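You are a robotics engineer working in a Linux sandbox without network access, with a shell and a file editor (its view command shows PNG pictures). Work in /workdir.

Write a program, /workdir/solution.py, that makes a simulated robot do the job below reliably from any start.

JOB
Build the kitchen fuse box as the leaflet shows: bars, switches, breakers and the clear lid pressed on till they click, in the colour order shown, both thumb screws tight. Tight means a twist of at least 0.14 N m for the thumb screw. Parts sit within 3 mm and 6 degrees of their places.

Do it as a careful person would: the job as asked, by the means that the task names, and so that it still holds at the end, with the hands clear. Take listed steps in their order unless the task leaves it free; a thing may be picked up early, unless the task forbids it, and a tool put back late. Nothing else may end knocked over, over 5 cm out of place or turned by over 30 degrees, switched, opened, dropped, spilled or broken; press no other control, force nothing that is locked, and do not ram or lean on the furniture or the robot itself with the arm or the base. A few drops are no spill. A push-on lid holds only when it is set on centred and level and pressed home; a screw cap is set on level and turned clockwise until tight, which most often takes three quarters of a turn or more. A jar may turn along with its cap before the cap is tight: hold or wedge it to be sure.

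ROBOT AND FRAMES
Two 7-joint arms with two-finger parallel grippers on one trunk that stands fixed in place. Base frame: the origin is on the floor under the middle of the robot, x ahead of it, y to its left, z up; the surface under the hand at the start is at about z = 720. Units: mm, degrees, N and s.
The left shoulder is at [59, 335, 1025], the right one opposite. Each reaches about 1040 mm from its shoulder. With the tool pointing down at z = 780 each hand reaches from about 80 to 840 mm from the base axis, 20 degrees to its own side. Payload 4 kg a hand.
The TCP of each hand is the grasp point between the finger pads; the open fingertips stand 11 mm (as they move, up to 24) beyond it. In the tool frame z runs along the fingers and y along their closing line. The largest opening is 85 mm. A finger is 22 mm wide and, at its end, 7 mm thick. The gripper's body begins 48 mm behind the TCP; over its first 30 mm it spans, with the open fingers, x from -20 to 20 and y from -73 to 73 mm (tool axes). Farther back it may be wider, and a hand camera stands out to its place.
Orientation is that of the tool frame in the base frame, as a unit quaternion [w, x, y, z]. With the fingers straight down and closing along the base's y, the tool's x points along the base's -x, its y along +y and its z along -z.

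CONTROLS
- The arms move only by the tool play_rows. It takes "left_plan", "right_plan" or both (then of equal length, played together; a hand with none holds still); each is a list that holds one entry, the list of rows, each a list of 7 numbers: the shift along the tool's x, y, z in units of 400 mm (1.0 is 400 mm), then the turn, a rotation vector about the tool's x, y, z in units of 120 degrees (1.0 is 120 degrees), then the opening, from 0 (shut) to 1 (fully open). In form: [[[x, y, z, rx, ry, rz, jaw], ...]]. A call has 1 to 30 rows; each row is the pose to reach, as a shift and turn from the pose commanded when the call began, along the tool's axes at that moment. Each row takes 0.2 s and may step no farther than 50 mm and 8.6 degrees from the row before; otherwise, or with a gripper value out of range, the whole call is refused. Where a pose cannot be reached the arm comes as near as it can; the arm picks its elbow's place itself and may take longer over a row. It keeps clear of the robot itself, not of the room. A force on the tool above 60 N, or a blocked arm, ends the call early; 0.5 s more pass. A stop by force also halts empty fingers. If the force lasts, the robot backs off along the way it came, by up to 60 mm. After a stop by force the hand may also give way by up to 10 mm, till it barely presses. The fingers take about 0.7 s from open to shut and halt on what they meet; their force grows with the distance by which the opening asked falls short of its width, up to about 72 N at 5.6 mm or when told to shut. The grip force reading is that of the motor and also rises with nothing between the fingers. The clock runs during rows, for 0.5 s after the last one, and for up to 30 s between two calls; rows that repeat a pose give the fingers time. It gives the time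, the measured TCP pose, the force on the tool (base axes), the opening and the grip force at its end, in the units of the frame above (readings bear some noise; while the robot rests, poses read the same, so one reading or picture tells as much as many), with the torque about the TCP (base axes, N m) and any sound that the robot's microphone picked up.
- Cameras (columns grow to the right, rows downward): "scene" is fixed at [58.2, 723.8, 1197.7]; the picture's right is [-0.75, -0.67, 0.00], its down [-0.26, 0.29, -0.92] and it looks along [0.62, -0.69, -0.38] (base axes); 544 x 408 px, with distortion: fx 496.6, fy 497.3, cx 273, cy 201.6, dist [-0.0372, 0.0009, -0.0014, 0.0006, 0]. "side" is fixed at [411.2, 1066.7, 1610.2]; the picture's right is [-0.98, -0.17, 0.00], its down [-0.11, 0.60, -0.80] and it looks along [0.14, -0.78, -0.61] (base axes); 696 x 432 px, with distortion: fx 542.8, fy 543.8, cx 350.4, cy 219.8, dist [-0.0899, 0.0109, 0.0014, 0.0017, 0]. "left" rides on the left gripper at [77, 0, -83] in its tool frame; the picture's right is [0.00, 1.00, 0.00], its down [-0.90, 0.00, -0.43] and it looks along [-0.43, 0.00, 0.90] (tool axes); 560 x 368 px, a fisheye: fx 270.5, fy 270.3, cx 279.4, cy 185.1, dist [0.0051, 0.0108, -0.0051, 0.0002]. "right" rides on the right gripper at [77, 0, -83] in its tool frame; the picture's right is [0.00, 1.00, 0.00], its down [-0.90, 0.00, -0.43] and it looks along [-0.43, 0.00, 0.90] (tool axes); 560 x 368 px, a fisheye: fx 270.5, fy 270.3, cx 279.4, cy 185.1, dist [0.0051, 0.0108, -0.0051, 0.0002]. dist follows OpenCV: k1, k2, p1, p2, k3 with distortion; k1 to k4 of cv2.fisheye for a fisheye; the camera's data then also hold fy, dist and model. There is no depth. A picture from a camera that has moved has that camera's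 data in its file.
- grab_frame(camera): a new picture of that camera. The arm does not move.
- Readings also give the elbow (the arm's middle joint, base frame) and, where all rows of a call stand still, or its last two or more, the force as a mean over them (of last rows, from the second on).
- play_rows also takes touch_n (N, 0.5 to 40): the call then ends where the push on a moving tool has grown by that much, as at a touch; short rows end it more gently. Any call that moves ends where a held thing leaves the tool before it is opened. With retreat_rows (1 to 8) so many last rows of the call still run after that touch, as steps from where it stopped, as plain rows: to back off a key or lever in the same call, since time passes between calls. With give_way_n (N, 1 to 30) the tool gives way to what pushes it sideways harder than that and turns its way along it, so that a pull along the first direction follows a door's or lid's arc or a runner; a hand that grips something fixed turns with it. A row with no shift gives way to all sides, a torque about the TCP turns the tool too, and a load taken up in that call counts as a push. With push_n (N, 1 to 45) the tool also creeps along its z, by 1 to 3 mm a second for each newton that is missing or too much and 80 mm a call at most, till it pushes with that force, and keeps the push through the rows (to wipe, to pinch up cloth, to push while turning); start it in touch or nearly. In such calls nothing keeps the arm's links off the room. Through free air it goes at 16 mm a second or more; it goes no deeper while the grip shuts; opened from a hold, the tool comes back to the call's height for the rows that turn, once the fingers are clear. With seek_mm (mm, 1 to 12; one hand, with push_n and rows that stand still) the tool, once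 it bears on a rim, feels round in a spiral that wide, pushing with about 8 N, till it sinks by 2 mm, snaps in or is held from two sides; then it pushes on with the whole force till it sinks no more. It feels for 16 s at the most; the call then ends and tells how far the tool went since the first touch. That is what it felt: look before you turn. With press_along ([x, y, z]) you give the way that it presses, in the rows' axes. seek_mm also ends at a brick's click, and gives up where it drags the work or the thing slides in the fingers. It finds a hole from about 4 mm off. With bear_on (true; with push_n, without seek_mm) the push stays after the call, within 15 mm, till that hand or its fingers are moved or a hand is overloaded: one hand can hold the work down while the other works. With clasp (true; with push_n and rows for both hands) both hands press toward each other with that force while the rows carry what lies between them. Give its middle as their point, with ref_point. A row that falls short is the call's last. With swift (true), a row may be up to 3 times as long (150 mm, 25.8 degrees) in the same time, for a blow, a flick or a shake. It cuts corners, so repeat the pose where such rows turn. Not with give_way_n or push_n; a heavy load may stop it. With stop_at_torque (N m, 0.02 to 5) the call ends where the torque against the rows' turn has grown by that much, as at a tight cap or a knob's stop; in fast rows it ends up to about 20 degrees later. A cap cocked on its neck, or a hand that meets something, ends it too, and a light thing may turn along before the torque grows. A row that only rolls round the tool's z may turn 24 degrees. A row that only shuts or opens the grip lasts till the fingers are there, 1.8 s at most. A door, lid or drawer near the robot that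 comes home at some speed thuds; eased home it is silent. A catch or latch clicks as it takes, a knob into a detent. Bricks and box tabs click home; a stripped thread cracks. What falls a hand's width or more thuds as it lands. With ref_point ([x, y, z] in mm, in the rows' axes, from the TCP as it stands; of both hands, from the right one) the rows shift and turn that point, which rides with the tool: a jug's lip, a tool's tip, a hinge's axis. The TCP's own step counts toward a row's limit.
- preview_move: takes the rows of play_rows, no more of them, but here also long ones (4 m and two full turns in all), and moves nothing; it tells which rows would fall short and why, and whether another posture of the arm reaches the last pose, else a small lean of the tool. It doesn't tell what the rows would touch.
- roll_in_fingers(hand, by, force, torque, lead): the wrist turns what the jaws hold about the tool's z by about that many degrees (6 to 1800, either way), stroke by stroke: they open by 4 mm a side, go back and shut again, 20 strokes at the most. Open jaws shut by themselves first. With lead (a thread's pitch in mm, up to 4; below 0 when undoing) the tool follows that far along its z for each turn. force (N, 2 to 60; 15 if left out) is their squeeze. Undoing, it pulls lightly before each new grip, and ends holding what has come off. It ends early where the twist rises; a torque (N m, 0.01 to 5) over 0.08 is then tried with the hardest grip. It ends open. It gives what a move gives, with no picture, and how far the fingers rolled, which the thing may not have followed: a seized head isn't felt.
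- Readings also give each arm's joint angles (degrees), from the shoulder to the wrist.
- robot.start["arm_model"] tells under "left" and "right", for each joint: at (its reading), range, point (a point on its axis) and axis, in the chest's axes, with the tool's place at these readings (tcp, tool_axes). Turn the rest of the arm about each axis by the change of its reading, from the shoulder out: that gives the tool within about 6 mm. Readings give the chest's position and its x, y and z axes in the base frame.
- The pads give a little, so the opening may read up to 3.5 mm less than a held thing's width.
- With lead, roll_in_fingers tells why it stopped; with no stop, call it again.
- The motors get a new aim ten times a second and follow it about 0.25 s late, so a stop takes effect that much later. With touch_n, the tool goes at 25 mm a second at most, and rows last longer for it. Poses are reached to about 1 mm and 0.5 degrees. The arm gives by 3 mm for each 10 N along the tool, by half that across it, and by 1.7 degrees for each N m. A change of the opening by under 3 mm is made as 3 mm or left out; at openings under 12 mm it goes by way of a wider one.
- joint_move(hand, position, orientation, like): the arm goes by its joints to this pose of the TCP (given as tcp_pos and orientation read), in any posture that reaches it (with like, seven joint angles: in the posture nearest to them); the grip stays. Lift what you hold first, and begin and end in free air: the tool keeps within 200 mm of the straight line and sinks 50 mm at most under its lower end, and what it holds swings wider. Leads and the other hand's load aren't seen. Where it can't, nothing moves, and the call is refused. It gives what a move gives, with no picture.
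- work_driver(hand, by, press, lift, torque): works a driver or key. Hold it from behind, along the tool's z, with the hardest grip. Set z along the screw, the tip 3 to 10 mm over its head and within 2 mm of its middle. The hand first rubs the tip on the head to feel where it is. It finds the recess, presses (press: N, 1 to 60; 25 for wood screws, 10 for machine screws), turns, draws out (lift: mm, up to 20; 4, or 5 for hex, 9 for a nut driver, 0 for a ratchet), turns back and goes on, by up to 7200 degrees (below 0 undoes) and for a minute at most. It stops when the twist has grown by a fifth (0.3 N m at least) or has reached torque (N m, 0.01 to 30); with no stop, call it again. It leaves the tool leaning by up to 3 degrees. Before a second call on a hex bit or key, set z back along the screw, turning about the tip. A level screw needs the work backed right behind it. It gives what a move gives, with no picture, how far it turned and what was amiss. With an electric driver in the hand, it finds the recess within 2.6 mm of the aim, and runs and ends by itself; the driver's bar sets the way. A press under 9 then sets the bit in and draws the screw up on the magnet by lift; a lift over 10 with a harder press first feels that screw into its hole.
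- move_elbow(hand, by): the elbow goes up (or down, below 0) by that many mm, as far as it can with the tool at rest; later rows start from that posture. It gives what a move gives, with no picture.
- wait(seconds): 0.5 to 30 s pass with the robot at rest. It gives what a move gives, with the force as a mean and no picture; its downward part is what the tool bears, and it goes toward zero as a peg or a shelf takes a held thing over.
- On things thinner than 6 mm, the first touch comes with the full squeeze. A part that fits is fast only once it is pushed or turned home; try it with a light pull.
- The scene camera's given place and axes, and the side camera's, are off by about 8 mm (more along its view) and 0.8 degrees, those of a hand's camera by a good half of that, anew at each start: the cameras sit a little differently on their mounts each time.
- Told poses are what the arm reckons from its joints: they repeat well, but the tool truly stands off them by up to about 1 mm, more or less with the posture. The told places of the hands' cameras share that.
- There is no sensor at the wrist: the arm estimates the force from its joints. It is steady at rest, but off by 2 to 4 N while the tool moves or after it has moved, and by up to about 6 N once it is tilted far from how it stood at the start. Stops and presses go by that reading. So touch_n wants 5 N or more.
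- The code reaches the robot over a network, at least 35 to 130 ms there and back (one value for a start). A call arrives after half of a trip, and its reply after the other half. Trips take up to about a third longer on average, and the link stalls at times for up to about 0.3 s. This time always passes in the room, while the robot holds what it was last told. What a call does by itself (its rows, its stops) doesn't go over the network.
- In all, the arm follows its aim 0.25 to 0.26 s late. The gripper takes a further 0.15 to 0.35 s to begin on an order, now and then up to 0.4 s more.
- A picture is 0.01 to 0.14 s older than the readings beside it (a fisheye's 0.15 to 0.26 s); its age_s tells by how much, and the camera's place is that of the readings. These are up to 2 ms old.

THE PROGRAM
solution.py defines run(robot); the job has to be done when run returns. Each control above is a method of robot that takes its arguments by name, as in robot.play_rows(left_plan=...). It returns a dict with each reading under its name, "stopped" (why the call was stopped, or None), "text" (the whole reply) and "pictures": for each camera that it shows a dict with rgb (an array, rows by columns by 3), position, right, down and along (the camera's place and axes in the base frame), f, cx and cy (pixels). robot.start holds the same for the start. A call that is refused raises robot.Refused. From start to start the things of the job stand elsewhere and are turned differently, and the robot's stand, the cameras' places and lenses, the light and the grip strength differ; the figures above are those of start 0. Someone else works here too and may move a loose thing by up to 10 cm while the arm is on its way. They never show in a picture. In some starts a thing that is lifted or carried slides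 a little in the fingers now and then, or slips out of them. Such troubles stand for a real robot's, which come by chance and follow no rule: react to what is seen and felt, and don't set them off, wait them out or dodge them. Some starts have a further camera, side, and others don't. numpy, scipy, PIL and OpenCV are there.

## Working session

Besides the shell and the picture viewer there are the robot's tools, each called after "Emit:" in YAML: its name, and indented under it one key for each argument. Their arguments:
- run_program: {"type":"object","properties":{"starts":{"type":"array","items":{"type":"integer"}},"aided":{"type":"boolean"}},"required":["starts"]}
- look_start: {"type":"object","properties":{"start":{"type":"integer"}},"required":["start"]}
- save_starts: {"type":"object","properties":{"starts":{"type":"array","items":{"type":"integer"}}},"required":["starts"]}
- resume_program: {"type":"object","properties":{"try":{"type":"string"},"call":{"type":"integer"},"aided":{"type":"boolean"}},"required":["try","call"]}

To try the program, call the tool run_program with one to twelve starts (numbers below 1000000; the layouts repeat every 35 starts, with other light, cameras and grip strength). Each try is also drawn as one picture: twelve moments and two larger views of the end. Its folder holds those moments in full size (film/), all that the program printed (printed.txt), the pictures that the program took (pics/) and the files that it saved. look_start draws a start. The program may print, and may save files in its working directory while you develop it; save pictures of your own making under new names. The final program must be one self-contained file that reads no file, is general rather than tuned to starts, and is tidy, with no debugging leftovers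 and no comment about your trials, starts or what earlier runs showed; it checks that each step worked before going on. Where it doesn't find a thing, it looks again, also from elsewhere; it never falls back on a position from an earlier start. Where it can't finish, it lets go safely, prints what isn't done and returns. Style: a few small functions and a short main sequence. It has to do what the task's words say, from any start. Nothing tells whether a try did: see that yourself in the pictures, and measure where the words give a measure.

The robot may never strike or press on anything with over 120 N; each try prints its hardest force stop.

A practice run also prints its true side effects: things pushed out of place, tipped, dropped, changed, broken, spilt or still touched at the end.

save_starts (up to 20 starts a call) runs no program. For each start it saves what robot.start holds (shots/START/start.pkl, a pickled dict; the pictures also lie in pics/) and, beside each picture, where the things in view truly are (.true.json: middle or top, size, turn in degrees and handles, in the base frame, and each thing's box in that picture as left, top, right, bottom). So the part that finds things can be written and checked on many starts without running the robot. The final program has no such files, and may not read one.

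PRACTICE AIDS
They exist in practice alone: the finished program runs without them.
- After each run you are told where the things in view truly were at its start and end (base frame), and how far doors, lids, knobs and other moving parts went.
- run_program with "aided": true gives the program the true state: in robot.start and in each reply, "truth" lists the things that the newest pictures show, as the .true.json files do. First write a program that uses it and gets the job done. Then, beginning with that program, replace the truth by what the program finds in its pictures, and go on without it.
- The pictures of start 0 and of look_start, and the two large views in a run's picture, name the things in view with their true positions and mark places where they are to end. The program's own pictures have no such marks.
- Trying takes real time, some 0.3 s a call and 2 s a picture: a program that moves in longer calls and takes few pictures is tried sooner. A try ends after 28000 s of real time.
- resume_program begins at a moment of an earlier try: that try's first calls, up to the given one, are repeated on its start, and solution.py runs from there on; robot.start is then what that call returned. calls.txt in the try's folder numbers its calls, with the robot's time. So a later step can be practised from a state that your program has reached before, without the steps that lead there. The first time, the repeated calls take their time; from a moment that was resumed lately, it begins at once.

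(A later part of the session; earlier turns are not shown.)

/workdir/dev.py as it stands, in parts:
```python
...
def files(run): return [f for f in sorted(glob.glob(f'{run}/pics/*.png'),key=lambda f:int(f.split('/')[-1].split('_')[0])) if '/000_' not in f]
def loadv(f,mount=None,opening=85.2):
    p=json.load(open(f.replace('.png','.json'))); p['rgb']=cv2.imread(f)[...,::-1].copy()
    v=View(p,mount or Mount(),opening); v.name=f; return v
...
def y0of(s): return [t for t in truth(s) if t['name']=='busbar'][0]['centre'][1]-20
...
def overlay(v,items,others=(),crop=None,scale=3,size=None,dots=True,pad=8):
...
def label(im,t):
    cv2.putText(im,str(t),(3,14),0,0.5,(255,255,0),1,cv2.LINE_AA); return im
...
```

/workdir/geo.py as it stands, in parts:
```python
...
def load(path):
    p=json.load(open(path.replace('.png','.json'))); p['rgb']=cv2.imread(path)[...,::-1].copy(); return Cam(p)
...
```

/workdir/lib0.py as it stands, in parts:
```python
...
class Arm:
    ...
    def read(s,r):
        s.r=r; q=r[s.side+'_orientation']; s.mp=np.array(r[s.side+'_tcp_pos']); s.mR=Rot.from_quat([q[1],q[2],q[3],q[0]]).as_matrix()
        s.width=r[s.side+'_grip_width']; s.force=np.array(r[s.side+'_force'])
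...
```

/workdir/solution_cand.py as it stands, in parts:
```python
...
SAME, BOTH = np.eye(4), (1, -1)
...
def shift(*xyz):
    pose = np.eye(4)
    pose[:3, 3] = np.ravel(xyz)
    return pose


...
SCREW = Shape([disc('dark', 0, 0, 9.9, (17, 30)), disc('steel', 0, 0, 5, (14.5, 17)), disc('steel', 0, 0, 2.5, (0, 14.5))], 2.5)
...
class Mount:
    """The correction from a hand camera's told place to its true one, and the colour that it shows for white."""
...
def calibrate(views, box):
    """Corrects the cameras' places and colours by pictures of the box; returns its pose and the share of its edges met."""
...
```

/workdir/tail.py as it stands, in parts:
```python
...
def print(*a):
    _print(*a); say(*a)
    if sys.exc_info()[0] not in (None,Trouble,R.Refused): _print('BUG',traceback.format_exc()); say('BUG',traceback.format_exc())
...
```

```bash
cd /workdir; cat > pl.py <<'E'
exec(open('/workdir/dev.py').read())
class Plain:
    def __init__(s,d):
        s.d=d=glob.glob(f'/workdir/runs/{d}')[0]; s.start=int(d.split('start')[1]); s.calls=[l.split() for l in open(f'{d}/calls.txt')]
        s.grabs=[(int(c[0]),float(c[1])) for c in s.calls if c[3]=='grab_frame']; s.fs=files(d)[-len(s.grabs):]
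        f=f'/workdir/v/cal{s.start}.pkl'
        if os.path.exists(f): s.M,s.box=pickle.load(open(f,'rb'))
        else:
            s.M={k:Mount() for k in('left','right')}; s.box,sup=calibrate([s.view(i) for i in range(12,22)],shift(707,y0of(s.start%35),732)); pickle.dump((s.M,s.box),open(f,'wb'))
    def view(s,i,o=85.2): return loadv(s.fs[i],s.M['left' if 'left' in s.fs[i] else 'right'],o)
    def list(s,a,b=None):
        for i in range(len(s.fs))[a:b]:
            v=s.view(i); T=v.tool; print(f"{i}:{s.grabs[i][0]} t{s.grabs[i][1]:.0f} {s.fs[i].split('_')[-1][0]} {T[:3,3].round().astype(int).tolist()} l{np.degrees(np.arccos(-T[2,2].clip(-1,1))):.0f}",end=' | ')
        print()
    def sheet(s,idx,cols=6,crop=(150,40,410,300),scale=1.1,name='v/a.png'):
        sheet([label(overlay(s.view(i),[(SCREW,SAME)],crop=crop,scale=scale,dots=False),i) for i in idx],cols,name)
E
OMP_NUM_THREADS=1 python3 - <<'E'
exec(open('/workdir/pl.py').read())
p=Plain('042_start241'); print(len(p.fs)); p.list(-150)
E
```

```text
331
181:1118 t2216 r [570, -452, 955] l25 | 182:1121 t2221 r [533, -502, 941] l10 | 183:1128 t2244 l [723, -52, 879] l46 | 184:1133 t2255 r [718, -104, 896] l18 | 185:1136 t2262 r [666, -98, 880] l12 | 186:1139 t2269 r [700, -58, 896] l18 | 187:1142 t2283 r [650, -42, 1017] l10 | 188:1145 t2288 r [692, -87, 1030] l25 | 189:1150 t2296 r [691, -148, 1016] l10 | 190:1153 t2331 r [728, -53, 881] l9 | 191:1161 t2347 r [717, -85, 890] l18 | 192:1164 t2354 r [663, -83, 874] l12 | 193:1167 t2362 r [699, -41, 889] l18 | 194:1172 t2388 r [725, -91, 876] l60 | 195:1181 t2404 r [716, -92, 888] l18 | 196:1184 t2411 r [663, -86, 873] l12 | 197:1187 t2418 r [698, -46, 888] l18 | 198:1190 t2431 r [648, -32, 1007] l10 | 199:1193 t2436 r [691, -76, 1021] l25 | 200:1198 t2445 r [690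, -138, 1007] l10 | 201:1201 t2479 r [721, -72, 878] l12 | 202:1213 t2501 l [534, 492, 883] l26 | 203:1218 t2508 l [714, 492, 922] l26 | 204:1221 t2511 l [715, 312, 924] l26 | 205:1226 t2521 l [535, 312, 883] l25 | 206:1229 t2524 l [535, 132, 884] l25 | 207:1234 t2531 l [714, 132, 924] l26 | 208:1243 t2548 r [535, -493, 882] l26 | 209:1246 t2551 r [715, -491, 924] l26 | 210:1249 t2554 r [715, -311, 924] l26 | 211:1254 t2562 r [535, -312, 883] l26 | 212:1257 t2565 r [535, -133, 884] l26 | 213:1262 t2573 r [715, -132, 923] l26 | 214:1267 t2607 r [714, -109, 896] l18 | 215:1270 t2614 r [667, -100, 882] l12 | 216:1273 t2621 r [696, -63, 896] l18 | 217:1277 t2652 r [581, -481, 821] l18 | 218:1281 t2659 r [621, -466, 823] l12 | 219:1285 t2667 r [593, -433, 821] l18 | 220:1289 t2676 r [561, -392, 941] l10 | 221:1294 t2686 r [570, -454, 954] l25 | 222:1299 t2694 r [533, -503, 942] l10 | 223:1302 t2730 r [722, -55, 880] l19 | 224:1310 t2746 r [716, -88, 887] l18 | 225:1313 t2754 r [663, -84, 872] l12 | 226:1316 t2761 r [698, -44, 886] l18 | 227:1319 t2774 r [716, -53, 878] l8 | 228:1329 t2793 l [490, 428, 877] l26 | 229:1332 t2797 l [669, 428, 917] l26 | 230:1335 t2800 l [669, 250, 916] l26 | 231:1340 t2807 l [489, 248, 877] l25 | 232:1343 t2810 l [489, 69, 878] l26 | 233:1348 t2819 l [669, 68, 918] l26 | 234:1357 t2836 r [489, -429, 877] l26 | 235:1360 t2840 r [670, -428, 917] l26 | 236:1363 t2843 r [669, -249, 917] l26 | 237:1368 t2848 r [490, -249, 877] l26 | 238:1371 t2852 r [490, -70, 877] l25 | 239:1376 t2860 r [669, -69, 917] l25 | 240:1381 t2890 r [715, -91, 884] l18 | 241:1384 t2897 r [664, -86, 870] l12 | 242:1387 t2905 r [698, -46, 885] l18 | 243:1390 t2924 r [647, -31, 1005] l10 | 244:1393 t2931 r [691, -75, 1017] l25 | 245:1396 t2936 r [689, -136, 1005] l10 | 246:1399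 t2951 r [581, -480, 821] l18 | 247:1403 t2959 r [621, -466, 824] l12 | 248:1407 t2966 r [592, -433, 822] l18 | 249:1413 t2978 r [560, -391, 941] l10 | 250:1416 t2984 r [570, -452, 953] l25 | 251:1419 t2989 r [533, -502, 941] l10 | 252:1422 t3005 r [718, -63, 885] l16 | 253:1428 t3018 r [721, -91, 888] l18 | 254:1431 t3024 r [664, -89, 873] l12 | 255:1434 t3032 r [702, -46, 890] l18 | 256:1437 t3048 r [652, -31, 1009] l10 | 257:1440 t3055 r [695, -76, 1021] l25 | 258:1443 t3060 r [694, -137, 1010] l10 | 259:1447 t3082 r [723, -63, 881] l9 | 260:1460 t3103 l [564, 437, 901] l26 | 261:1465 t3111 l [745, 436, 940] l26 | 262:1468 t3114 l [745, 256, 939] l25 | 263:1473 t3122 l [565, 257, 900] l26 | 264:1476 t3125 l [565, 76, 901] l25 | 265:1481 t3132 l [745, 76, 940] l25 | 266:1488 t3143 r [565, -437, 900] l26 | 267:1493 t3151 r [745, -435, 940] l26 | 268:1496 t3154 r [744, -256, 941] l25 | 269:1501 t3162 r [564, -256, 900] l25 | 270:1504 t3165 r [565, -76, 901] l26 | 271:1509 t3172 r [744, -77, 939] l25 | 272:1512 t3200 r [582, -482, 821] l18 | 273:1516 t3208 r [620, -465, 824] l12 | 274:1520 t3216 r [593, -434, 821] l18 | 275:1524 t3233 r [724, -64, 879] l4 | 276:1528 t3242 r [718, -82, 887] l18 | 277:1531 t3249 r [661, -80, 871] l12 | 278:1534 t3256 r [701, -39, 887] l18 | 279:1537 t3294 r [724, -63, 879] l16 | 280:1545 t3309 r [718, -92, 888] l18 | 281:1548 t3316 r [664, -88, 874] l12 | 282:1551 t3323 r [700, -46, 889] l18 | 283:1554 t3341 r [649, -32, 1009] l10 | 284:1557 t3347 r [692, -76, 1021] l25 | 285:1562 t3355 r [692, -138, 1008] l10 | 286:1571 t3403 l [718, -60, 882] l40 | 287:1583 t3427 r [714, -91, 891] l18 | 288:1588 t3435 r [662, -85, 876] l12 | 289:1591 t3442 r [697, -45, 890] l18 | 290:1594 t3454 r [645, -30, 1010] l10 | 291:1597 t3460 r [689, -74, 1023] l25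 | 292:1602 t3468 r [688, -136, 1010] l10 | 293:1605 t3487 r [713, -69, 881] l4 | 294:1612 t3500 l [507, 458, 897] l26 | 295:1615 t3504 l [687, 458, 937] l26 | 296:1618 t3507 l [688, 280, 937] l26 | 297:1621 t3511 l [507, 278, 897] l26 | 298:1624 t3515 l [508, 97, 897] l26 | 299:1629 t3522 l [686, 98, 937] l26 | 300:1638 t3539 r [508, -459, 897] l26 | 301:1641 t3542 r [686, -458, 937] l26 | 302:1644 t3545 r [686, -277, 937] l26 | 303:1647 t3548 r [507, -278, 896] l26 | 304:1650 t3551 r [508, -99, 896] l26 | 305:1655 t3558 r [687, -98, 936] l26 | 306:1660 t3589 r [582, -481, 821] l18 | 307:1664 t3597 r [620, -466, 823] l12 | 308:1670 t3609 r [593, -433, 821] l18 | 309:1676 t3628 r [733, -71, 880] l17 | 310:1679 t3633 r [719, -98, 881] l18 | 311:1682 t3640 r [667, -93, 869] l12 | 312:1685 t3647 r [701, -52, 883] l18 | 313:1688 t3667 r [650, -38, 1002] l10 | 314:1691 t3674 r [693, -81, 1015] l25 | 315:1694 t3679 r [693, -144, 1002] l10 | 316:1698 t3700 r [722, -71, 877] l4 | 317:1707 t3722 r [712, -99, 881] l18 | 318:1710 t3729 r [667, -93, 867] l12 | 319:1713 t3737 r [696, -54, 881] l18 | 320:1716 t3754 r [645, -39, 1000] l10 | 321:1719 t3760 r [688, -83, 1014] l25 | 322:1724 t3768 r [686, -145, 1001] l10 | 323:1729 t3790 r [722, -72, 880] l12 | 324:1740 t3817 r [712, -98, 882] l18 | 325:1743 t3825 r [667, -90, 868] l12 | 326:1746 t3832 r [695, -52, 881] l18 | 327:1749 t3848 r [644, -37, 1001] l10 | 328:1752 t3855 r [687, -81, 1014] l25 | 329:1755 t3860 r [686, -144, 1002] l10 | 330:1758 t3878 r [718, -65, 882] l15 | 
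```

```bash
cd /workdir && ls && md5sum solution*.py && wc -l src/*.py && cat pl.py
```

```text
005_start0_ba.pkl
011_start0_ba.pkl
ba.py
blur.py
crop.py
dev.py
dimfit.py
e1.py
e10.py
e2.py
e3.py
e4.py
e9.py
ed.py
ends.py
exp_common.py
exp_t.py
geo.py
lg.sh
lg2.sh
lib0.py
marks.py
meas.py
mk.sh
mock.py
mont.py
o2.py
o3.py
o4.py
o5.py
ortho.py
p1.py
p2.py
p3.py
p4.py
p5.py
pics
pl.py
rl.py
runs
shots
solution.py
solution_cand.py
solution_final.py
src
src_ctx10
src_ctx11
src_ctx12
src_ctx13
src_ctx14
src_ctx15
src_ctx7
src_ctx8
src_ctx9
src_t40
start0
summ.py
t1.py
t10.py
t100.py
t101.py
t102.py
t11.py
t12.py
t13.py
t14.py
t15.py
t16.py
t17.py
t18.py
t19.py
t2.py
t20.py
t21.py
t22.py
t23.py
t24.py
t25.py
t26.py
t27.py
t28.py
t29.py
t3.py
t30.py
t31.py
t32.py
t33.py
t34.py
t35.py
t36.py
t37.py
t38.py
t39.py
t4.py
t40.py
t41.py
t42.py
t43.py
t44.py
t45.py
t46.py
t47.py
t48.py
t49.py
t5.py
t50.py
t51.py
t52.py
t53.py
t54.py
t55.py
t56.py
t57.py
t58.py
t59.py
t6.py
t60.py
t61.py
t62.py
t63.py
t64.py
t65.py
t66.py
t67.py
t68.py
t69.py
t7.py
t70.py
t71.py
t72.py
t73.py
t74.py
t75.py
t76.py
t77.py
t8.py
t80.py
t81.py
t82.py
t83.py
t84.py
t85.py
t86.py
t87.py
t88.py
t89.py
t9.py
t90.py
t91.py
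t92.py
t93.py
t94.py
t95.py
t96.py
t97.py
t98.py
t99.py
tail.py
v
2057ce0ae38e8e570b02ae9f4ebed813  solution.py
2057ce0ae38e8e570b02ae9f4ebed813  solution_cand.py
87ce4ba93ee76933452b153f4712c121  solution_final.py
  181 src/a_geom.py
   96 src/b_parts.py
  172 src/c_view.py
   59 src/d_kin.py
  120 src/e_arm.py
  349 src/f_bench.py
  198 src/h_plan.py
   95 src/i_kit.py
  213 src/j_world.py
  268 src/k_skills.py
   73 src/l_main.py
 1824 total
exec(open('/workdir/dev.py').read())
class Plain:
    def __init__(s,d):
        s.d=d=glob.glob(f'/workdir/runs/{d}')[0]; s.start=int(d.split('start')[1]); s.calls=[l.split() for l in open(f'{d}/calls.txt')]
        s.grabs=[(int(c[0]),float(c[1])) for c in s.calls if c[3]=='grab_frame']; s.fs=files(d)[-len(s.grabs):]
        f=f'/workdir/v/cal{s.start}.pkl'
        if os.path.exists(f): s.M,s.box=pickle.load(open(f,'rb'))
        else:
            s.M={k:Mount() for k in('left','right')}; s.box,sup=calibrate([s.view(i) for i in range(12,22)],shift(707,y0of(s.start%35),732)); pickle.dump((s.M,s.box),open(f,'wb'))
    def view(s,i,o=85.2): return loadv(s.fs[i],s.M['left' if 'left' in s.fs[i] else 'right'],o)
    def list(s,a,b=None):
        for i in range(len(s.fs))[a:b]:
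            v=s.view(i); T=v.tool; print(f"{i}:{s.grabs[i][0]} t{s.grabs[i][1]:.0f} {s.fs[i].split('_')[-1][0]} {T[:3,3].round().astype(int).tolist()} l{np.degrees(np.arccos(-T[2,2].clip(-1,1))):.0f}",end=' | ')
        print()
    def sheet(s,idx,cols=6,crop=(150,40,410,300),scale=1.1,name='v/a.png'):
        sheet([label(overlay(s.view(i),[(SCREW,SAME)],crop=crop,scale=scale,dots=False),i) for i in idx],cols,name)
```

```bash
cd /workdir && cat runs/042_start241/printed.txt | head -100; echo ------; cat runs/042_start249/printed.txt | head -80
```

```text
Trouble: the green bar has slid in the fingers
Trouble: the green bar has slipped out of the fingers
Trouble: the busbar has slipped out of the fingers
Trouble: the green breaker has slid in the fingers
Trouble: the green breaker has slipped out of the fingers
Trouble: the thumb screw has slipped out of the fingers
Trouble: the thumb screw was not grasped as planned
Trouble: the thumb screw was not grasped as planned
Trouble: the thumb screw was not grasped as planned
Trouble: the thumb screw is not where it was
Trouble: the thumb screw was not grasped as planned
Trouble: the thumb screw was not grasped as planned
Trouble: the thumb screw was not grasped as planned
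Trouble: the thumb screw was not grasped as planned
Trouble: the thumb screw is not free for the fingers
Trouble: the thumb screw has moved
Trouble: the thumb screw was not grasped as planned
Trouble: the thumb screw has moved
Trouble: the thumb screw was not grasped as planned
Trouble: the thumb screw was not grasped as planned
Trouble: the thumb screw has moved
Trouble: the thumb screw has moved
Trouble: the thumb screw was not grasped as planned
Trouble: the thumb screw was not grasped as planned
Trouble: the thumb screw was not grasped as planned
Not done: thumb screw, thumb screw, clear lid
------
Trouble: the thumb screw has slipped out of the fingers
Trouble: the thumb screw was not grasped as planned
Trouble: the thumb screw is not where it was
Trouble: the thumb screw was not grasped as planned
Trouble: the thumb screw cannot be grasped
Trouble: the thumb screw cannot be grasped
Trouble: the thumb screw is not where it was
Trouble: the thumb screw cannot be grasped
Trouble: the thumb screw cannot be grasped
Trouble: the thumb screw cannot be grasped
Trouble: the thumb screw cannot be grasped
Trouble: the thumb screw is not where it was
Trouble: the thumb screw cannot be grasped
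Trouble: the hand has no room with the thumb screw
Trouble: the thumb screw cannot be grasped
Trouble: the thumb screw cannot be grasped
Trouble: the thumb screw cannot be grasped
Trouble: the thumb screw cannot be grasped
Trouble: the thumb screw cannot be grasped
Trouble: the thumb screw cannot be grasped
Trouble: the thumb screw cannot be grasped
Trouble: the thumb screw cannot be grasped
Not done: thumb screw, clear lid
```

```bash
cd /workdir && cat src/j_world.py src/l_main.py
```

```text
# ---------------------------------------------------------------- moving about and keeping track

OVERVIEW = [(560, 460, 1000), (740, 460, 1040), (740, 280, 1040), (560, 280, 1000), (560, 100, 1000), (740, 100, 1040)]
CALIBRATION = [(25, 0, 0), (25, 90, 0), (55, 20, 0), (25, -90, 0), (10, -150, 0)]
ALL_ROUND, FARTHER_OUT = [(0, -120, 18), (0, 0, 12), (0, 120, 18)], [(10, 110, 0), (25, 0, 0), (10, -110, 0)]
NEAR, ON_THE_LEVEL, ON_THE_BENCH = (5, 3, 2, 1.2, 0.8), np.array([1, 1, 0, 0, 0, 1]), (3, 3, 0.7, 0.3, 0.3, 3)


def slab(name, size, height, pose):
    return Thing(name, Shape([Block('', *size, (0, height))], 0), pose)


def passing_over(arm, heights, tools, gap):
    """The tool poses, raised to a level at which the hand and its load clear the heights, and drawn within reach."""
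    widths = [round(arm.grip)] if arm.load else [0, FULL_OPENING - PLAY]
    points = np.vstack([points for width in widths for points in hand_points(width)])
    points = np.r_[points, carry(arm.held, arm.load.shape.edge)] if arm.load else points
    for _ in range(4):
        tools = arm.kinematics.within_reach(tools)
        places = carry(tools, points)
        level = (tools[:, 2, 3] + (height_at(heights, places) + gap - places[..., 2]).max(1)).max()
        tools[:, 2, 3] = np.maximum(tools[:, 2, 3], level)
    return arm.kinematics.within_reach(tools)


def fly(arm, heights, goal, *later):
    """Brings a hand over everything to the goal, or as near above it as there is room; an empty hand opens there."""
    goal = passing_over(arm, heights, goal[None], 12)[0]
    posture = arm.posture(goal, *later)
    count = int(max(norm((goal - arm.pose)[:3, 3]) / 39, np.abs(posture - arm.joints).max() / 7.5)) + 2
    path = np.linspace(arm.pose, goal, count)
    path[1:-1, :3, :3] = arm.kinematics.orientation(np.linspace(arm.joints, posture, count))[1:-1]
    path = passing_over(arm, np.maximum(heights, MAT_TOP + 62), path, 22)
    rise = path[0, 2, 3] - arm.pose[2, 3]
    for leg in (arm.column(arm.pose, 0, rise), path) if rise > 3 else (path,):
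        arrived = arm.move(*leg[1:])
        if arm.stopped:
            raise Trouble(f'the {arm.side} arm was stopped on its way')
    if not arrived or np.abs(posture - arm.joints).max() > 25:
        arm.move(arm.column(arm.pose, 0, 30)[-1])
        arm.swing(arm.column(path[-1], 0, 30)[-1], posture)
    arm.move(*arm.column(goal, arm.pose[2, 3] - goal[2, 3], 0)[1:], jaw=None if arm.load else FULL_OPENING, still=2)


def find_box(views):
    """The pose of the box's base, which stands on the mat."""
    scan = Scan(views, [slab('mat', (2000, 2000), MAT_THICKNESS, shift(700, 0, TABLE))], [], BENCH_LOW, BENCH_HIGH)
    guesses = scan.guesses(Thing('base', BASE), (Z,), 4, False)
    fits = [refine(BASE, pose, views, []) for guess in guesses for pose in (guess, reversed_pose(BASE, guess))]
    return max(fits, key=lambda found: found[1], default=(None, 0))


def upright_at(pose, height):
    """The pose's place and heading, level at this height."""
    return shift(*pose[:2, 3], height) @ turn(Z, np.degrees(np.arctan2(pose[1, 0], pose[0, 0])))


def calibrate(views, box):
    """Corrects the cameras' places and colours by pictures of the box; returns its pose and the share of its edges met."""
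    for reaches in ((16, 16, 12, 12, 10, 10), (10, 10, 7, 7, 5, 5), (7, 5, 5, 3, 3, 2), (4, 3, 2, 1.2, 0.8), (2, 1.2, 0.8, 0.8)):
        box, support = fit(BASE, box, views, slack=(5, 5, 3, 0.1, 0.1, 1), reaches=reaches, remount=1)
    points, samples = carry(box, BASE.face), collections.defaultdict(list)
    for view in views:
        facing = (BASE.face_colour == 'white') & ((unit(view.pose[:3, 3] - points) @ box[:3, :3] * BASE.face_out).sum(1) > 0.5)
        samples[view.mount] += list(sample(view.rgb, view.project(points[unhidden(view, points, facing, [(BASE, box)])])))
    for mount, colours in samples.items():
        mount.white = np.median(colours, 0)
    return upright_at(box, MAT_TOP), support


class Bench:
    """The two arms, and what is known of the things round them; that is stale once a hand has met something unforeseen."""

    def __init__(self, robot):
        self.arms, self.parts = [Arm(robot, side) for side in ('left', 'right')], kit()
        self.mat, self.base, self.stale = Thing('mat', MAT), Thing('base', BASE), False
        self.scenery = [slab('unseen', (900, 2000), 130, shift(900, 0, TABLE))]

    def things(self, *but):
        but = [*but, *(arm.load for arm in self.arms)]
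        return [thing for thing in (self.mat, self.base, *self.scenery, *self.parts) if thing.pose is not None and thing not in but]

    def loose(self):
        return [part for part in self.parts if not part.fitted]

    def fitted(self):
        return [part for part in self.parts if part.fitted]

    def room(self, *but, margins=MARGINS):
        return Room(self.arms, self.things(*but), margins)

    def park(self, *arms):
        for arm in arms:
            if norm((arm.pose - arm.parking)[:3, 3]) > 100:
                fly(arm, height_map(self.things(), 25), arm.parking)

    def travel(self, arm, goal, *later):
        self.park(*(other for other in self.arms if other is not arm))
        fly(arm, height_map(self.things(), 25), goal, *later)

    def overview(self, offset):
        """Pictures of the whole bench from straight above."""
        for (arm, side), place in itertools.product(zip(self.arms, BOTH), OVERVIEW):
            self.travel(arm, shift(np.add(place, offset) * (1, side, 1)) @ DOWN @ turn(Z, 90) @ inv(CAMERA))
            yield arm.look()

    def peer(self, arm, point, distance, angles):
        """Pictures of a spot, with the hand at each of these leans towards the robot, headings and tilts."""
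        heading = np.degrees(np.arctan2(*(point - arm.kinematics.shoulder)[1::-1]))
        for lean, yaw, tilt in angles:
            camera = turn(Z, heading) @ turn(Y, -lean) @ turn(Z, yaw) @ turn(Y, tilt) @ DOWN @ CAMERA
            self.travel(arm, shift(point - camera[:3, 3] - distance * camera[:3, 2]) @ camera @ inv(CAMERA))
            yield arm.look()

    def survey(self):
        """Finds the box, learns the cameras' errors from it, and finds all that lies round it."""
        views = []
        for offset in ((0, 0, 0), (-40, -80, 0), (30, 60, 30)):
            views += self.overview(offset)
            if self.base.pose is None:
                self.meet_box(views)
            if self.base.pose is not None and self.take_stock(views):
                return
        if self.base.pose is None:
            raise Trouble('the box is not to be found')

    def meet_box(self, views):
        box, mark = find_box(views)
        if mark < 0.2:
            return
        close = [view for arm in self.arms[::-1] for view in self.peer(arm, box[:3, 3] + 13 * Z, 270, CALIBRATION)]
        box, support = calibrate(close, upright_at(box, MAT_TOP))
        if support > 0.4:
            self.mat.place(box), self.base.place(box)
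            heaps = find_heaps(Scan(views, [self.mat], [], BENCH_LOW, BENCH_HIGH))
            leaflet = Thing('leaflet', LEAFLET, find_leaflet(views, box, solids([self.base]))[0])
            self.scenery = [leaflet, Thing('clutter', SURROUNDINGS, box), *heaps]

    def locate(self, parts, views, middle, reach, least):
        """Looks in pictures for parts within reach of a spot: round the box, then in and on it."""
        box, built = self.base.pose, [self.base, *self.fitted()]
        low, high = np.maximum(middle - reach, BENCH_LOW), np.minimum(middle + reach, BENCH_HIGH - (100, 0))
        find(parts, views, [self.mat], [*self.things(self.mat), slab('roof', (170, 250), 40, box)], low, high, least)
        low, high = np.maximum(low, box[:2, 3] - BASE.high[:2]), np.minimum(high, box[:2, 3] + BASE.high[:2])
        if (high - low > 20).all():
            find([part for part in parts if part.handled], views, [self.mat, *built], self.things(self.mat, *built), low, high, max(least, 0.42))

    def take_stock(self, views):
        """Finds the loose parts anew, the plain blank last; tells whether none is missing."""
        loose = self.loose()
        for part in loose:
            part.pose = None
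        for parts in ([part for part in loose if part.name != 'blank module'], loose):
            self.locate(parts, views, self.base.pose[:2, 3], 520, 0)
        for part in loose:
            part.sure = part.pose is not None and part.pose[2, 2] > 0.9
            part.tumbled |= part.handled or not part.sure
        return all(part.pose is not None for part in loose)

    def look_over(self):
        """Takes stock again, each time from slightly different places."""
        self.take_stock(list(self.overview(np.random.default_rng().uniform(-40, 40, 3))))
        self.stale = False

    def search(self, part):
        """Looks for a part from all round where it was last known, then farther out, then over the whole bench."""
        if part.pose is not None:
            last, spot, part.pose = part.pose, part.middle, None
            spot[2] = min(spot[2], height_at(height_map(self.things()), spot) + 15)
            arm = min(self.arms, key=lambda arm: norm(arm.kinematics.shoulder - spot))
            views, part.glimpses = part.glimpses, []
            for distance, angles, reach, least in ((185, ALL_ROUND, 90, 0.5), (320, FARTHER_OUT, 230, 0)):
                views += self.peer(arm, spot, distance, angles)
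                self.locate([part], views, spot[:2], reach, least)
                if part.pose is not None:
                    way, angle = part.offset(last)
                    part.sure, part.tumbled = way < 90 or part.pose[2, 2] > 0.9, part.tumbled or way > 10 or angle > 20
                    return
        part.tumbled = True
        self.look_over()
        if part.pose is None:
            part.lose('is not to be found')

    def sight(self, part, view, guesses, slack=ON_THE_BENCH, least=0.25):
        """Corrects a part's pose by one picture, which has to show it near one of the guesses."""
        others = neighbours(part.shape, part.pose, solids(self.things(part, self.mat)))
        guesses = [*guesses, settle(part.shape, guesses[0], [view], others, (4, 2), ON_THE_LEVEL)]
        fits = [fit(part.shape, guess, [view], others, slack, shift(part.middle), NEAR, STEADY) for guess in guesses]
        marks = [abs(support * colour_mark(colour_tests(part.shape, pose, [view], others), pose)) ** 0.5 for pose, support in fits]
        if max(marks) < least:
            part.glimpses = [view]
            part.lose('is not where it was')
        part.place(fits[np.argmax(marks)][0])
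        if min(part.offset(guess)[0] for guess in guesses[:-1]) > 8:
            part.lose('has moved')
        return marks

    def box_in(self, view, *hiding):
        """The box's pose as one picture shows it; where the mat has slid, what is on it is taken to have gone along."""
        shape, box = assembly(tuple(self.fitted())), self.base.pose
        others = [(other, pose) for other, pose in [*solids(self.things(self.mat, self.base, *self.fitted())), *hiding] if other is not LID]
        fits = [fit(shape, box, [view], neighbours(shape, box, others), slack, None, reaches, STEADY)
                for slack, reaches in (((1.5, 1.5, 1, 0.15, 0.15, 0.2), NEAR), ((8, 8, 1, 0.15, 0.15, 2), (16, 11, 8, *NEAR)))]
        pose, support = fits[fits[1][1] > fits[0][1] + 0.1]
        if support < 0.15:
            raise Trouble('the box is not to be seen')
        slide = upright_at(pose, MAT_TOP) @ inv(box)
        if norm(carry(slide @ box, BASE.corners) - carry(box, BASE.corners)).max() > 3.5:
            for thing in self.things(*self.scenery):
                thing.place(slide @ thing.pose)
        return pose


# ---------------------------------------------------------------- the job

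def next_hop(bench, part):
    """Which part to move next for this one's sake, and how: itself, or one that is or will be in the way."""
    box, room = bench.base.pose, bench.room(part)
    others = [other for other in bench.loose() if other is not part and other.pose is not None]
    others.sort(key=lambda other: norm(other.middle - part.middle))
    for other in others if part.shape is COVER else ():
        x, y, _ = carry(inv(box), other.middle[None])[0] / BASE.high
        if x > -1 and abs(y) < (1.32 if x > 1 else 1) and (hop := hop_aside(bench.room(other, margins=TIGHT), other, box[:3, 3])):
            return other, hop
    seats = [shift(0, 0, height) @ box @ part.seat for height in part.releases]
    if hop := hop_towards(room, part, part.shape is GROMMET and part.tumbled and room.rests(part, [Z]) or seats):
        return part, hop
    near = [] if room.reaches(part) else [other for other in others if norm(other.middle - part.middle) < 170]
    for count, other in enumerate(near, 1):
        if bench.room(part, *near[:count]).reaches(part) and (hop := hop_aside(bench.room(other), other, part.middle)):
            return other, hop
    if hop := hop_aside(bench.room(part, margins=TIGHT), part, part.middle):
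        return part, hop
    part.lose('cannot be grasped')


def advance(bench, part):
    """Takes the next step towards fitting a part."""
    for arm in bench.arms:
        if arm.load:
            return empty_hand(bench, arm)
    if bench.stale:
        return bench.look_over()
    for other in bench.loose():
        if not other.sure and (other.handled or other is part):
            return bench.search(other)
    seat = bench.base.pose @ part.seat
    distance, angle = part.offset(seat)
    if angle < 6 and distance < 3 and not part.snaps and part.shape is not SCREW:
        return part.fit_in(bench.base.pose)
    if part.shape is SCREW and distance < part.entry and angle < 15:
        return tighten(bench, part)
    if part.shape is GROMMET and part.tumbled and abs(part.pose[2, 2]) > 0.9:
        return tell_way_up(bench, part)
    mover, hop = next_hop(bench, part)
    if not mover.sure:
        return bench.search(mover)
    pick(bench, mover, hop)
    if norm((hop.target - seat)[:2, 3]) < 1:
        return insert(bench, mover, hop)
    put_down(bench, hop.arm, hop.target)


def fit_part(bench, part):
    """Keeps at one part until it is in or has given too much trouble; repeated trouble calls for a new look over the bench."""
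    steps = troubles = 0
    while not part.fitted and steps < 60 and troubles < 20:
        steps += 1
        if not attempt(advance, bench, part):
            troubles += 1
            bench.stale |= troubles % 4 == 0
    return part.fitted


def run(robot):
    bench = Bench(robot)
    if attempt(bench.survey) or attempt(bench.survey):
        for part in bench.parts:
            if not fit_part(bench, part):
                break
    for arm in bench.arms:
        attempt(empty_hand, bench, arm)
        attempt(bench.park, arm)
    print('Not done: ' + ', '.join(part.name for part in bench.loose()) if bench.loose() else 'The fuse box is built.')
```

```bash
cd /workdir && cat src/k_skills.py
```

```text
# ---------------------------------------------------------------- handling parts

HOVER, GIVE, LIFTS, MOST_SAG = 33, 0.72, (3, 3, 8), 9
TAPS = sorted(itertools.product(np.arange(-5, 6), (0, 0.8, -0.8, 1.6, -1.6)), key=lambda tap: np.hypot(tap[0], 2.7 * tap[1]))[:33]
SLIDES = np.array(sorted(itertools.product(range(-10, 11), [0], range(-10, 11), [0], np.linspace(-12, 12, 17), [0]), key=np.linalg.norm))
THREAD_PITCH, STROKE, STALL_TWIST, SQUEEZE = 0.8, 8, 0.3, 33
QUARTER_OVER = shift(GROMMET.centre) @ turn(X, 90) @ shift(-GROMMET.centre)


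def need_room(bench, arm, part, tool, width):
    nearby = np.array([shift(x, y, 2) @ tool for x, y in itertools.product((-2, 0, 2), repeat=2)])
    if np.isinf(Room([arm], bench.things(part), TIGHT).costs(nearby, round(width), 0)).all():
        raise Trouble(f'the hand has no room with the {part.name}')


def lower(arm, tool, height=0, **options):
    """Feels its way down to a height over a tool pose; returns how far short of that it met something."""
    column = arm.column(tool, arm.pose[2, 3] - tool[2, 3], height, along_pads=not arm.load)
    arm.move(column[0], still=1, **options)
    arm.move(*column[1:], step=5, touch_n=8)
    return arm.pose[2, 3] - column[-1, 2, 3]


def withdraw(arm):
    arm.move(*arm.column(arm.pose, 0, 30, along_pads=True)[1:], step=10)


def grasp_on(arm, part, grip):
    """Shuts the fingers on a part; where it is not as wide as expected, lets go and backs off."""
    arm.move(jaw=0, still=1)
    if abs(arm.width - grip.width) > grip.leeway:
        crosswise = part.shape is GROMMET and abs(arm.width + grip.width - np.ptp(GROMMET.corners, 0)[1:].sum()) < 1.5
        arm.move(jaw=grip.width + PLAY, still=1)
        withdraw(arm)
        if not crosswise:
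            part.misses[grip.width] += 1
            part.lose('was not grasped as planned')
        part.place(laid_flat(GROMMET, part.pose @ QUARTER_OVER))
        part.tumbled = True
        raise Trouble('the grommet lies a quarter turn from how it seemed')


def pick(bench, part, hop):
    """Grasps a part where the hand's camera shows it, and lifts it."""
    arm, grasp = hop.arm, inv(part.pose) @ hop.start @ hop.grasp
    bench.travel(arm, shift(0, 0, 45) @ part.pose @ grasp)
    bench.sight(part, arm.look(), [part.pose])
    tool = part.pose @ grasp
    need_room(bench, arm, part, tool, hop.grip.width)
    if lower(arm, tool, jaw=hop.grip.width + PLAY) > 3:
        bench.stale = True
        part.misses[hop.grip.width] += 1
        withdraw(arm)
        part.lose('is not free for the fingers')
    miss = (inv(tool) @ arm.pose)[:3, 3]
    grasp_on(arm, part, hop.grip)
    arm.load, arm.held, arm.grip, part.handled = part, shift(-miss * (1, 0, 1)) @ inv(hop.grasp), float(arm.width), True
    withdraw(arm)


def let_go(arm):
    arm.unload()
    arm.move(jaw=arm.grip + PLAY, still=1)
    withdraw(arm)


def look_at_load(arm):
    """Takes a picture and corrects by it how the load sits in the fingers, where it may have slid."""
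    view, shape = arm.look(), arm.load.shape
    pads = view.tool @ shift(0, 0, fingertip(arm.grip) - 10)
    poses = twisted(view.tool @ arm.held, pads, SLIDES)
    pose = poses[(edge_marks(view, shape, poses) - 0.03 * norm(SLIDES * (1, 1, 1, 1, 0.5, 1))).argmax()]
    arm.held = inv(view.tool) @ fit(shape, pose, [view], (), (0.6, 0.6, 0.6, 0.5, 0.8, 0.5), pads, (2, 1.2, 0.8), STEADY)[0]
    return view


def put_down(bench, arm, target):
    """Sets the load down on the bench, which it meets early if it has sagged; what may roll or topple is then to be looked for."""
    part = arm.load
    bench.travel(arm, shift(0, 0, HOVER) @ target @ inv(arm.held))
    look_at_load(arm)
    need_room(bench, arm, part, target @ inv(arm.held), arm.grip)
    early = lower(arm, target @ inv(arm.held))
    arm.sag(min(early, MOST_SAG))
    if early > MOST_SAG:
        bench.stale = True
        raise Trouble(f'something is in the way of the {part.name}')
    let_go(arm)
    part.place(laid_flat(part.shape, part.pose))
    part.misses.clear()
    part.sure, part.tumbled = part.shape is not SCREW and early < 3 and np.abs(part.pose[2, :3]).max() > 0.98, True


def set_aside(bench, arm):
    """Puts the load down somewhere else: on a steady side if the grasp allows, else as it is held."""
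    part, room, now = arm.load, Room([arm], bench.things()), arm.pose @ arm.held
    for ups, on_table in itertools.product((part.steady_ups, [now[2, :3]]), (False, True)):
        rests = np.array([rest @ twin for rest in room.rests(part, ups, on_table) for twin in part.twins]).reshape(-1, 4, 4)
        costs = room.costs(rests @ inv(arm.held), round(arm.grip))[0] + 3 * (norm((rests - now)[:, :2, 3]) < 60)
        if np.isfinite(costs).any():
            put_down(bench, arm, rests[costs.argmin()])
            part.sure = False
            return
    raise Trouble(f'there is no place for the {part.name}')


def empty_hand(bench, arm):
    """Sets the load aside or, at the worst, lowers it on to whatever is below it."""
    for _ in range(3):
        if arm.load:
            attempt(set_aside, bench, arm)
    if part := arm.load:
        lower(arm, shift(0, 0, TABLE - carry(arm.pose @ arm.held, part.shape.corners)[:, 2].min()) @ arm.pose)
        let_go(arm)
        part.lose('had to be let go where it was')


def tell_way_up(bench, grommet):
    """Looks along a standing grommet: the corners of its core lie high between those of the flanges if the groove is below."""
    over = QUARTER_OVER @ QUARTER_OVER
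    grommet.place(grommet.pose if grommet.pose[2, 2] > 0 else grommet.pose @ over)
    tools = grommet.pose @ grommet.twins @ turn(Z, 90) @ shift(35, 0, 55) @ DOWN
    costs = Room(bench.arms, []).costs(tools, FULL_OPENING)
    arm, side = np.unravel_index(costs.argmin(), costs.shape)
    bench.travel(bench.arms[arm], tools[side])
    view = bench.arms[arm].look()
    bench.sight(grommet, view, [grommet.pose])
    middle = middle_of(GROMMET, grommet.pose)
    near = np.sign((view.pose - middle)[:3, 3] @ middle[:3, 1])
    corners = [block.mid * X + block.half * (0, end * near, up) for end, up in ((1, -1), (1, 1), (-1, 1)) for block in GROMMET.blocks]
    gaps, _, slopes = trace(view, carry(middle, np.array(corners)), np.tile(middle[:3, 0], (9, 1)), 2.5)
    rises = (gaps / slopes[:, 2]).reshape(3, 3) @ (-0.5, -0.5, 1)
    grommet.place(grommet.pose if np.median(rises) > 0 else grommet.pose @ over)
    grommet.tumbled = False


def confirm_module(bench, arm, view):
    """Makes sure by its colours that a module is the right one, the right way round; as shadows can mislead, it is doubted only once."""
    part, poses = arm.load, (view.tool @ arm.held, view.tool @ arm.held @ turn(Z, 180))
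    if part.snaps and len(part.twins) == 1 and not part.doubted:
        tests = [colour_tests(part.shape, pose, [view], []) for pose in poses]
        if all(map(lacks_colour, tests, poses)):
            part.doubted = bench.stale = True
            raise Trouble(f'the module in the hand does not look like the {part.name}')
        right, wrong = map(colour_mark, tests, poses)
        if wrong > right + 0.1:
            arm.held, part.doubted = arm.held @ turn(Z, 180), True
            raise Trouble(f'the {part.name} seems to be held back to front')


def aim(bench, arm, seat):
    """The tool pose that brings the load on to its seat, by one picture of both."""
    view = look_at_load(arm)
    confirm_module(bench, arm, view)
    return bench.box_in(view, (arm.load.shape, view.tool @ arm.held)) @ seat @ inv(arm.held)


def feel_in(arm, tool, release):
    """Lowers the load on to its seat, tapping round the aim, mostly along the pads, until it is in its guides."""
    height, across = arm.pose[2, 3] - tool[2, 3], unit(tool[:3, 1] * (1, 1, 0))
    for (along, aside), lift in zip(TAPS, itertools.cycle(LIFTS)):
        spot = shift(along * np.cross(across, Z) + aside * across) @ tool
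        arm.move(shift(0, 0, height - arm.pose[2, 3] + tool[2, 3]) @ arm.pose, shift(0, 0, height) @ spot)
        arm.move(shift(0, 0, release - 1) @ spot, step=3, touch_n=6)
        height = arm.pose[2, 3] - tool[2, 3]
        if height < arm.load.entry or arm.snapped:
            return height
        height = max(height + lift, arm.load.entry + 4)
    raise Trouble(f'the {arm.load.name} does not go in')


def press_home(arm, part):
    """Presses a part down, harder each time, until it clicks, then eases off; the push leans back as the arm's own leans out."""
    way = unit(0.2 * unit((arm.kinematics.shoulder - arm.pose[:3, 3]) * (1, 1, 0)) - Z)
    for force in (25, 35, 45, 45):
        arm.move(still=8, push_n=force, press_along=(way @ arm.pose[:3, :3]).tolist())
        if arm.snapped:
            break
    arm.move(shift(GIVE * min(arm.force @ way, 0) * way) @ arm.pose)
    if not arm.snapped:
        raise Trouble(f'the {part.name} does not click')


def press_again(arm, lid):
    """Presses with the shut fingertips on the middle of a lid that has popped up from its seat."""
    top = lid.middle + LID.centre[2] * Z
    lower(arm, shift(top - carry(arm.pose, fingertip(0) * Z[None])[0]) @ arm.pose, jaw=0)
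    press_home(arm, lid)
    withdraw(arm)


def insert(bench, part, hop):
    """Puts the part that has been picked in its place in the box and lets go."""
    arm, seat, hop.arm.snapped = hop.arm, inv(bench.base.pose) @ hop.target, False
    release, seat[2, 3] = seat[2, 3] - part.seat[2, 3], part.seat[2, 3]
    bench.travel(arm, shift(0, part.sidestep, HOVER) @ bench.base.pose @ seat @ inv(arm.held))
    tool = aim(bench, arm, seat)
    need_room(bench, arm, part, shift(0, 0, release) @ bench.base.pose @ seat @ inv(arm.held), arm.grip)
    lower(arm, shift(0, part.sidestep, 0) @ tool, HOVER)
    arm.move(still=2)
    part.try_in(hop.grip)
    left = feel_in(arm, aim(bench, arm, seat), release) - release
    if part.snaps:
        press_home(arm, part)
    elif left > 1.5:
        arm.move(shift(0, 0, -left) @ arm.pose, step=3, touch_n=12)
    let_go(arm)
    part.sure = False
    bench.travel(arm, arm.pose)
    if part.shape is LID and not arm.snapped:
        press_again(arm, part)
    if not part.snaps:
        check(bench, arm, part)
    elif arm.snapped:
        part.fit_in(bench.base.pose)
    else:
        part.lose('has popped out again')


def check(bench, arm, part):
    """Looks at a part that has just been put in."""
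    view = arm.look()
    box = bench.box_in(view)
    bench.sight(part, view, [box @ part.seat, part.pose], (1.5, 1.5, 2, 2, 2, 2), 0.5)
    sunk = max((box @ part.seat - part.pose)[2, 3], 0)
    part.place(shift(0, 0, sunk) @ bench.base.pose @ inv(box) @ part.pose)
    part.sure = True


def turn_knob(arm, stroke, width):
    """Turns a knob on, stroke by stroke; tells whether it came to stall the fingers again and again.

    The squeeze is kept where the fingers would slip before the thread is strained.
    The arm's torque reading is rough, so a stall counts only among others, and the less the earlier it comes.
    """
    bite, stalls = 6, 0
    for count in range(50):
        arm.move(arm.pose, *stroke[1:], jaw=width - bite, stop_at_torque=STALL_TWIST, swift=True)
        gripped, done = arm.width > width - 3, norm(apart(stroke, arm.pose)[:, 3:]).argmin()
        stalls = stalls + 1 if 'torque' in arm.stopped else max(stalls - 0.5, 0)
        bite = np.clip(bite + (SQUEEZE - arm.squeeze) / 10, 3, 7.7)
        arm.move(arm.pose, *stroke[:max(done, 1)][::-1], jaw=width + PLAY + 2, swift=True)
        arm.move(stroke[0])
        if not gripped or stalls >= max(5, 28 - count):
            return gripped
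    return False


def tighten(bench, screw):
    """Turns a screw that stands in its hole down until it puts up twice the twist that is asked for."""
    grip, count = screw.grips[0], len(screw.twins)
    costs = bench.room(screw).holds(screw, [grip], bench.base.pose @ screw.seat, 40)
    costs = np.max([np.roll(costs, k, 1) for k in range(STROKE)], 0) + grip.costs
    if not np.isfinite(costs).any():
        raise Trouble('there is no room to turn the screw')
    arm, twin, grasp = np.unravel_index(costs.argmin(), costs.shape)
    arm, angles = bench.arms[arm], (twin - np.arange(STROKE)) * 360 / count
    rises = THREAD_PITCH * (angles - angles[-1]) / 360
    stroke = np.array([shift(0, 0, rise) @ screw.seat @ turn(Z, angle) @ grip.tools[grasp] for rise, angle in zip(rises, angles)])
    bench.travel(arm, shift(0, 0, 45) @ bench.base.pose @ stroke[0], *bench.base.pose @ stroke)
    stroke = bench.box_in(arm.look()) @ stroke
    tight = lower(arm, stroke[0], jaw=grip.width + PLAY + 2) < 3 and turn_knob(arm, stroke, grip.width)
    withdraw(arm)
    if not tight:
        screw.lose('does not get tight')
    screw.fit_in(bench.base.pose)
```

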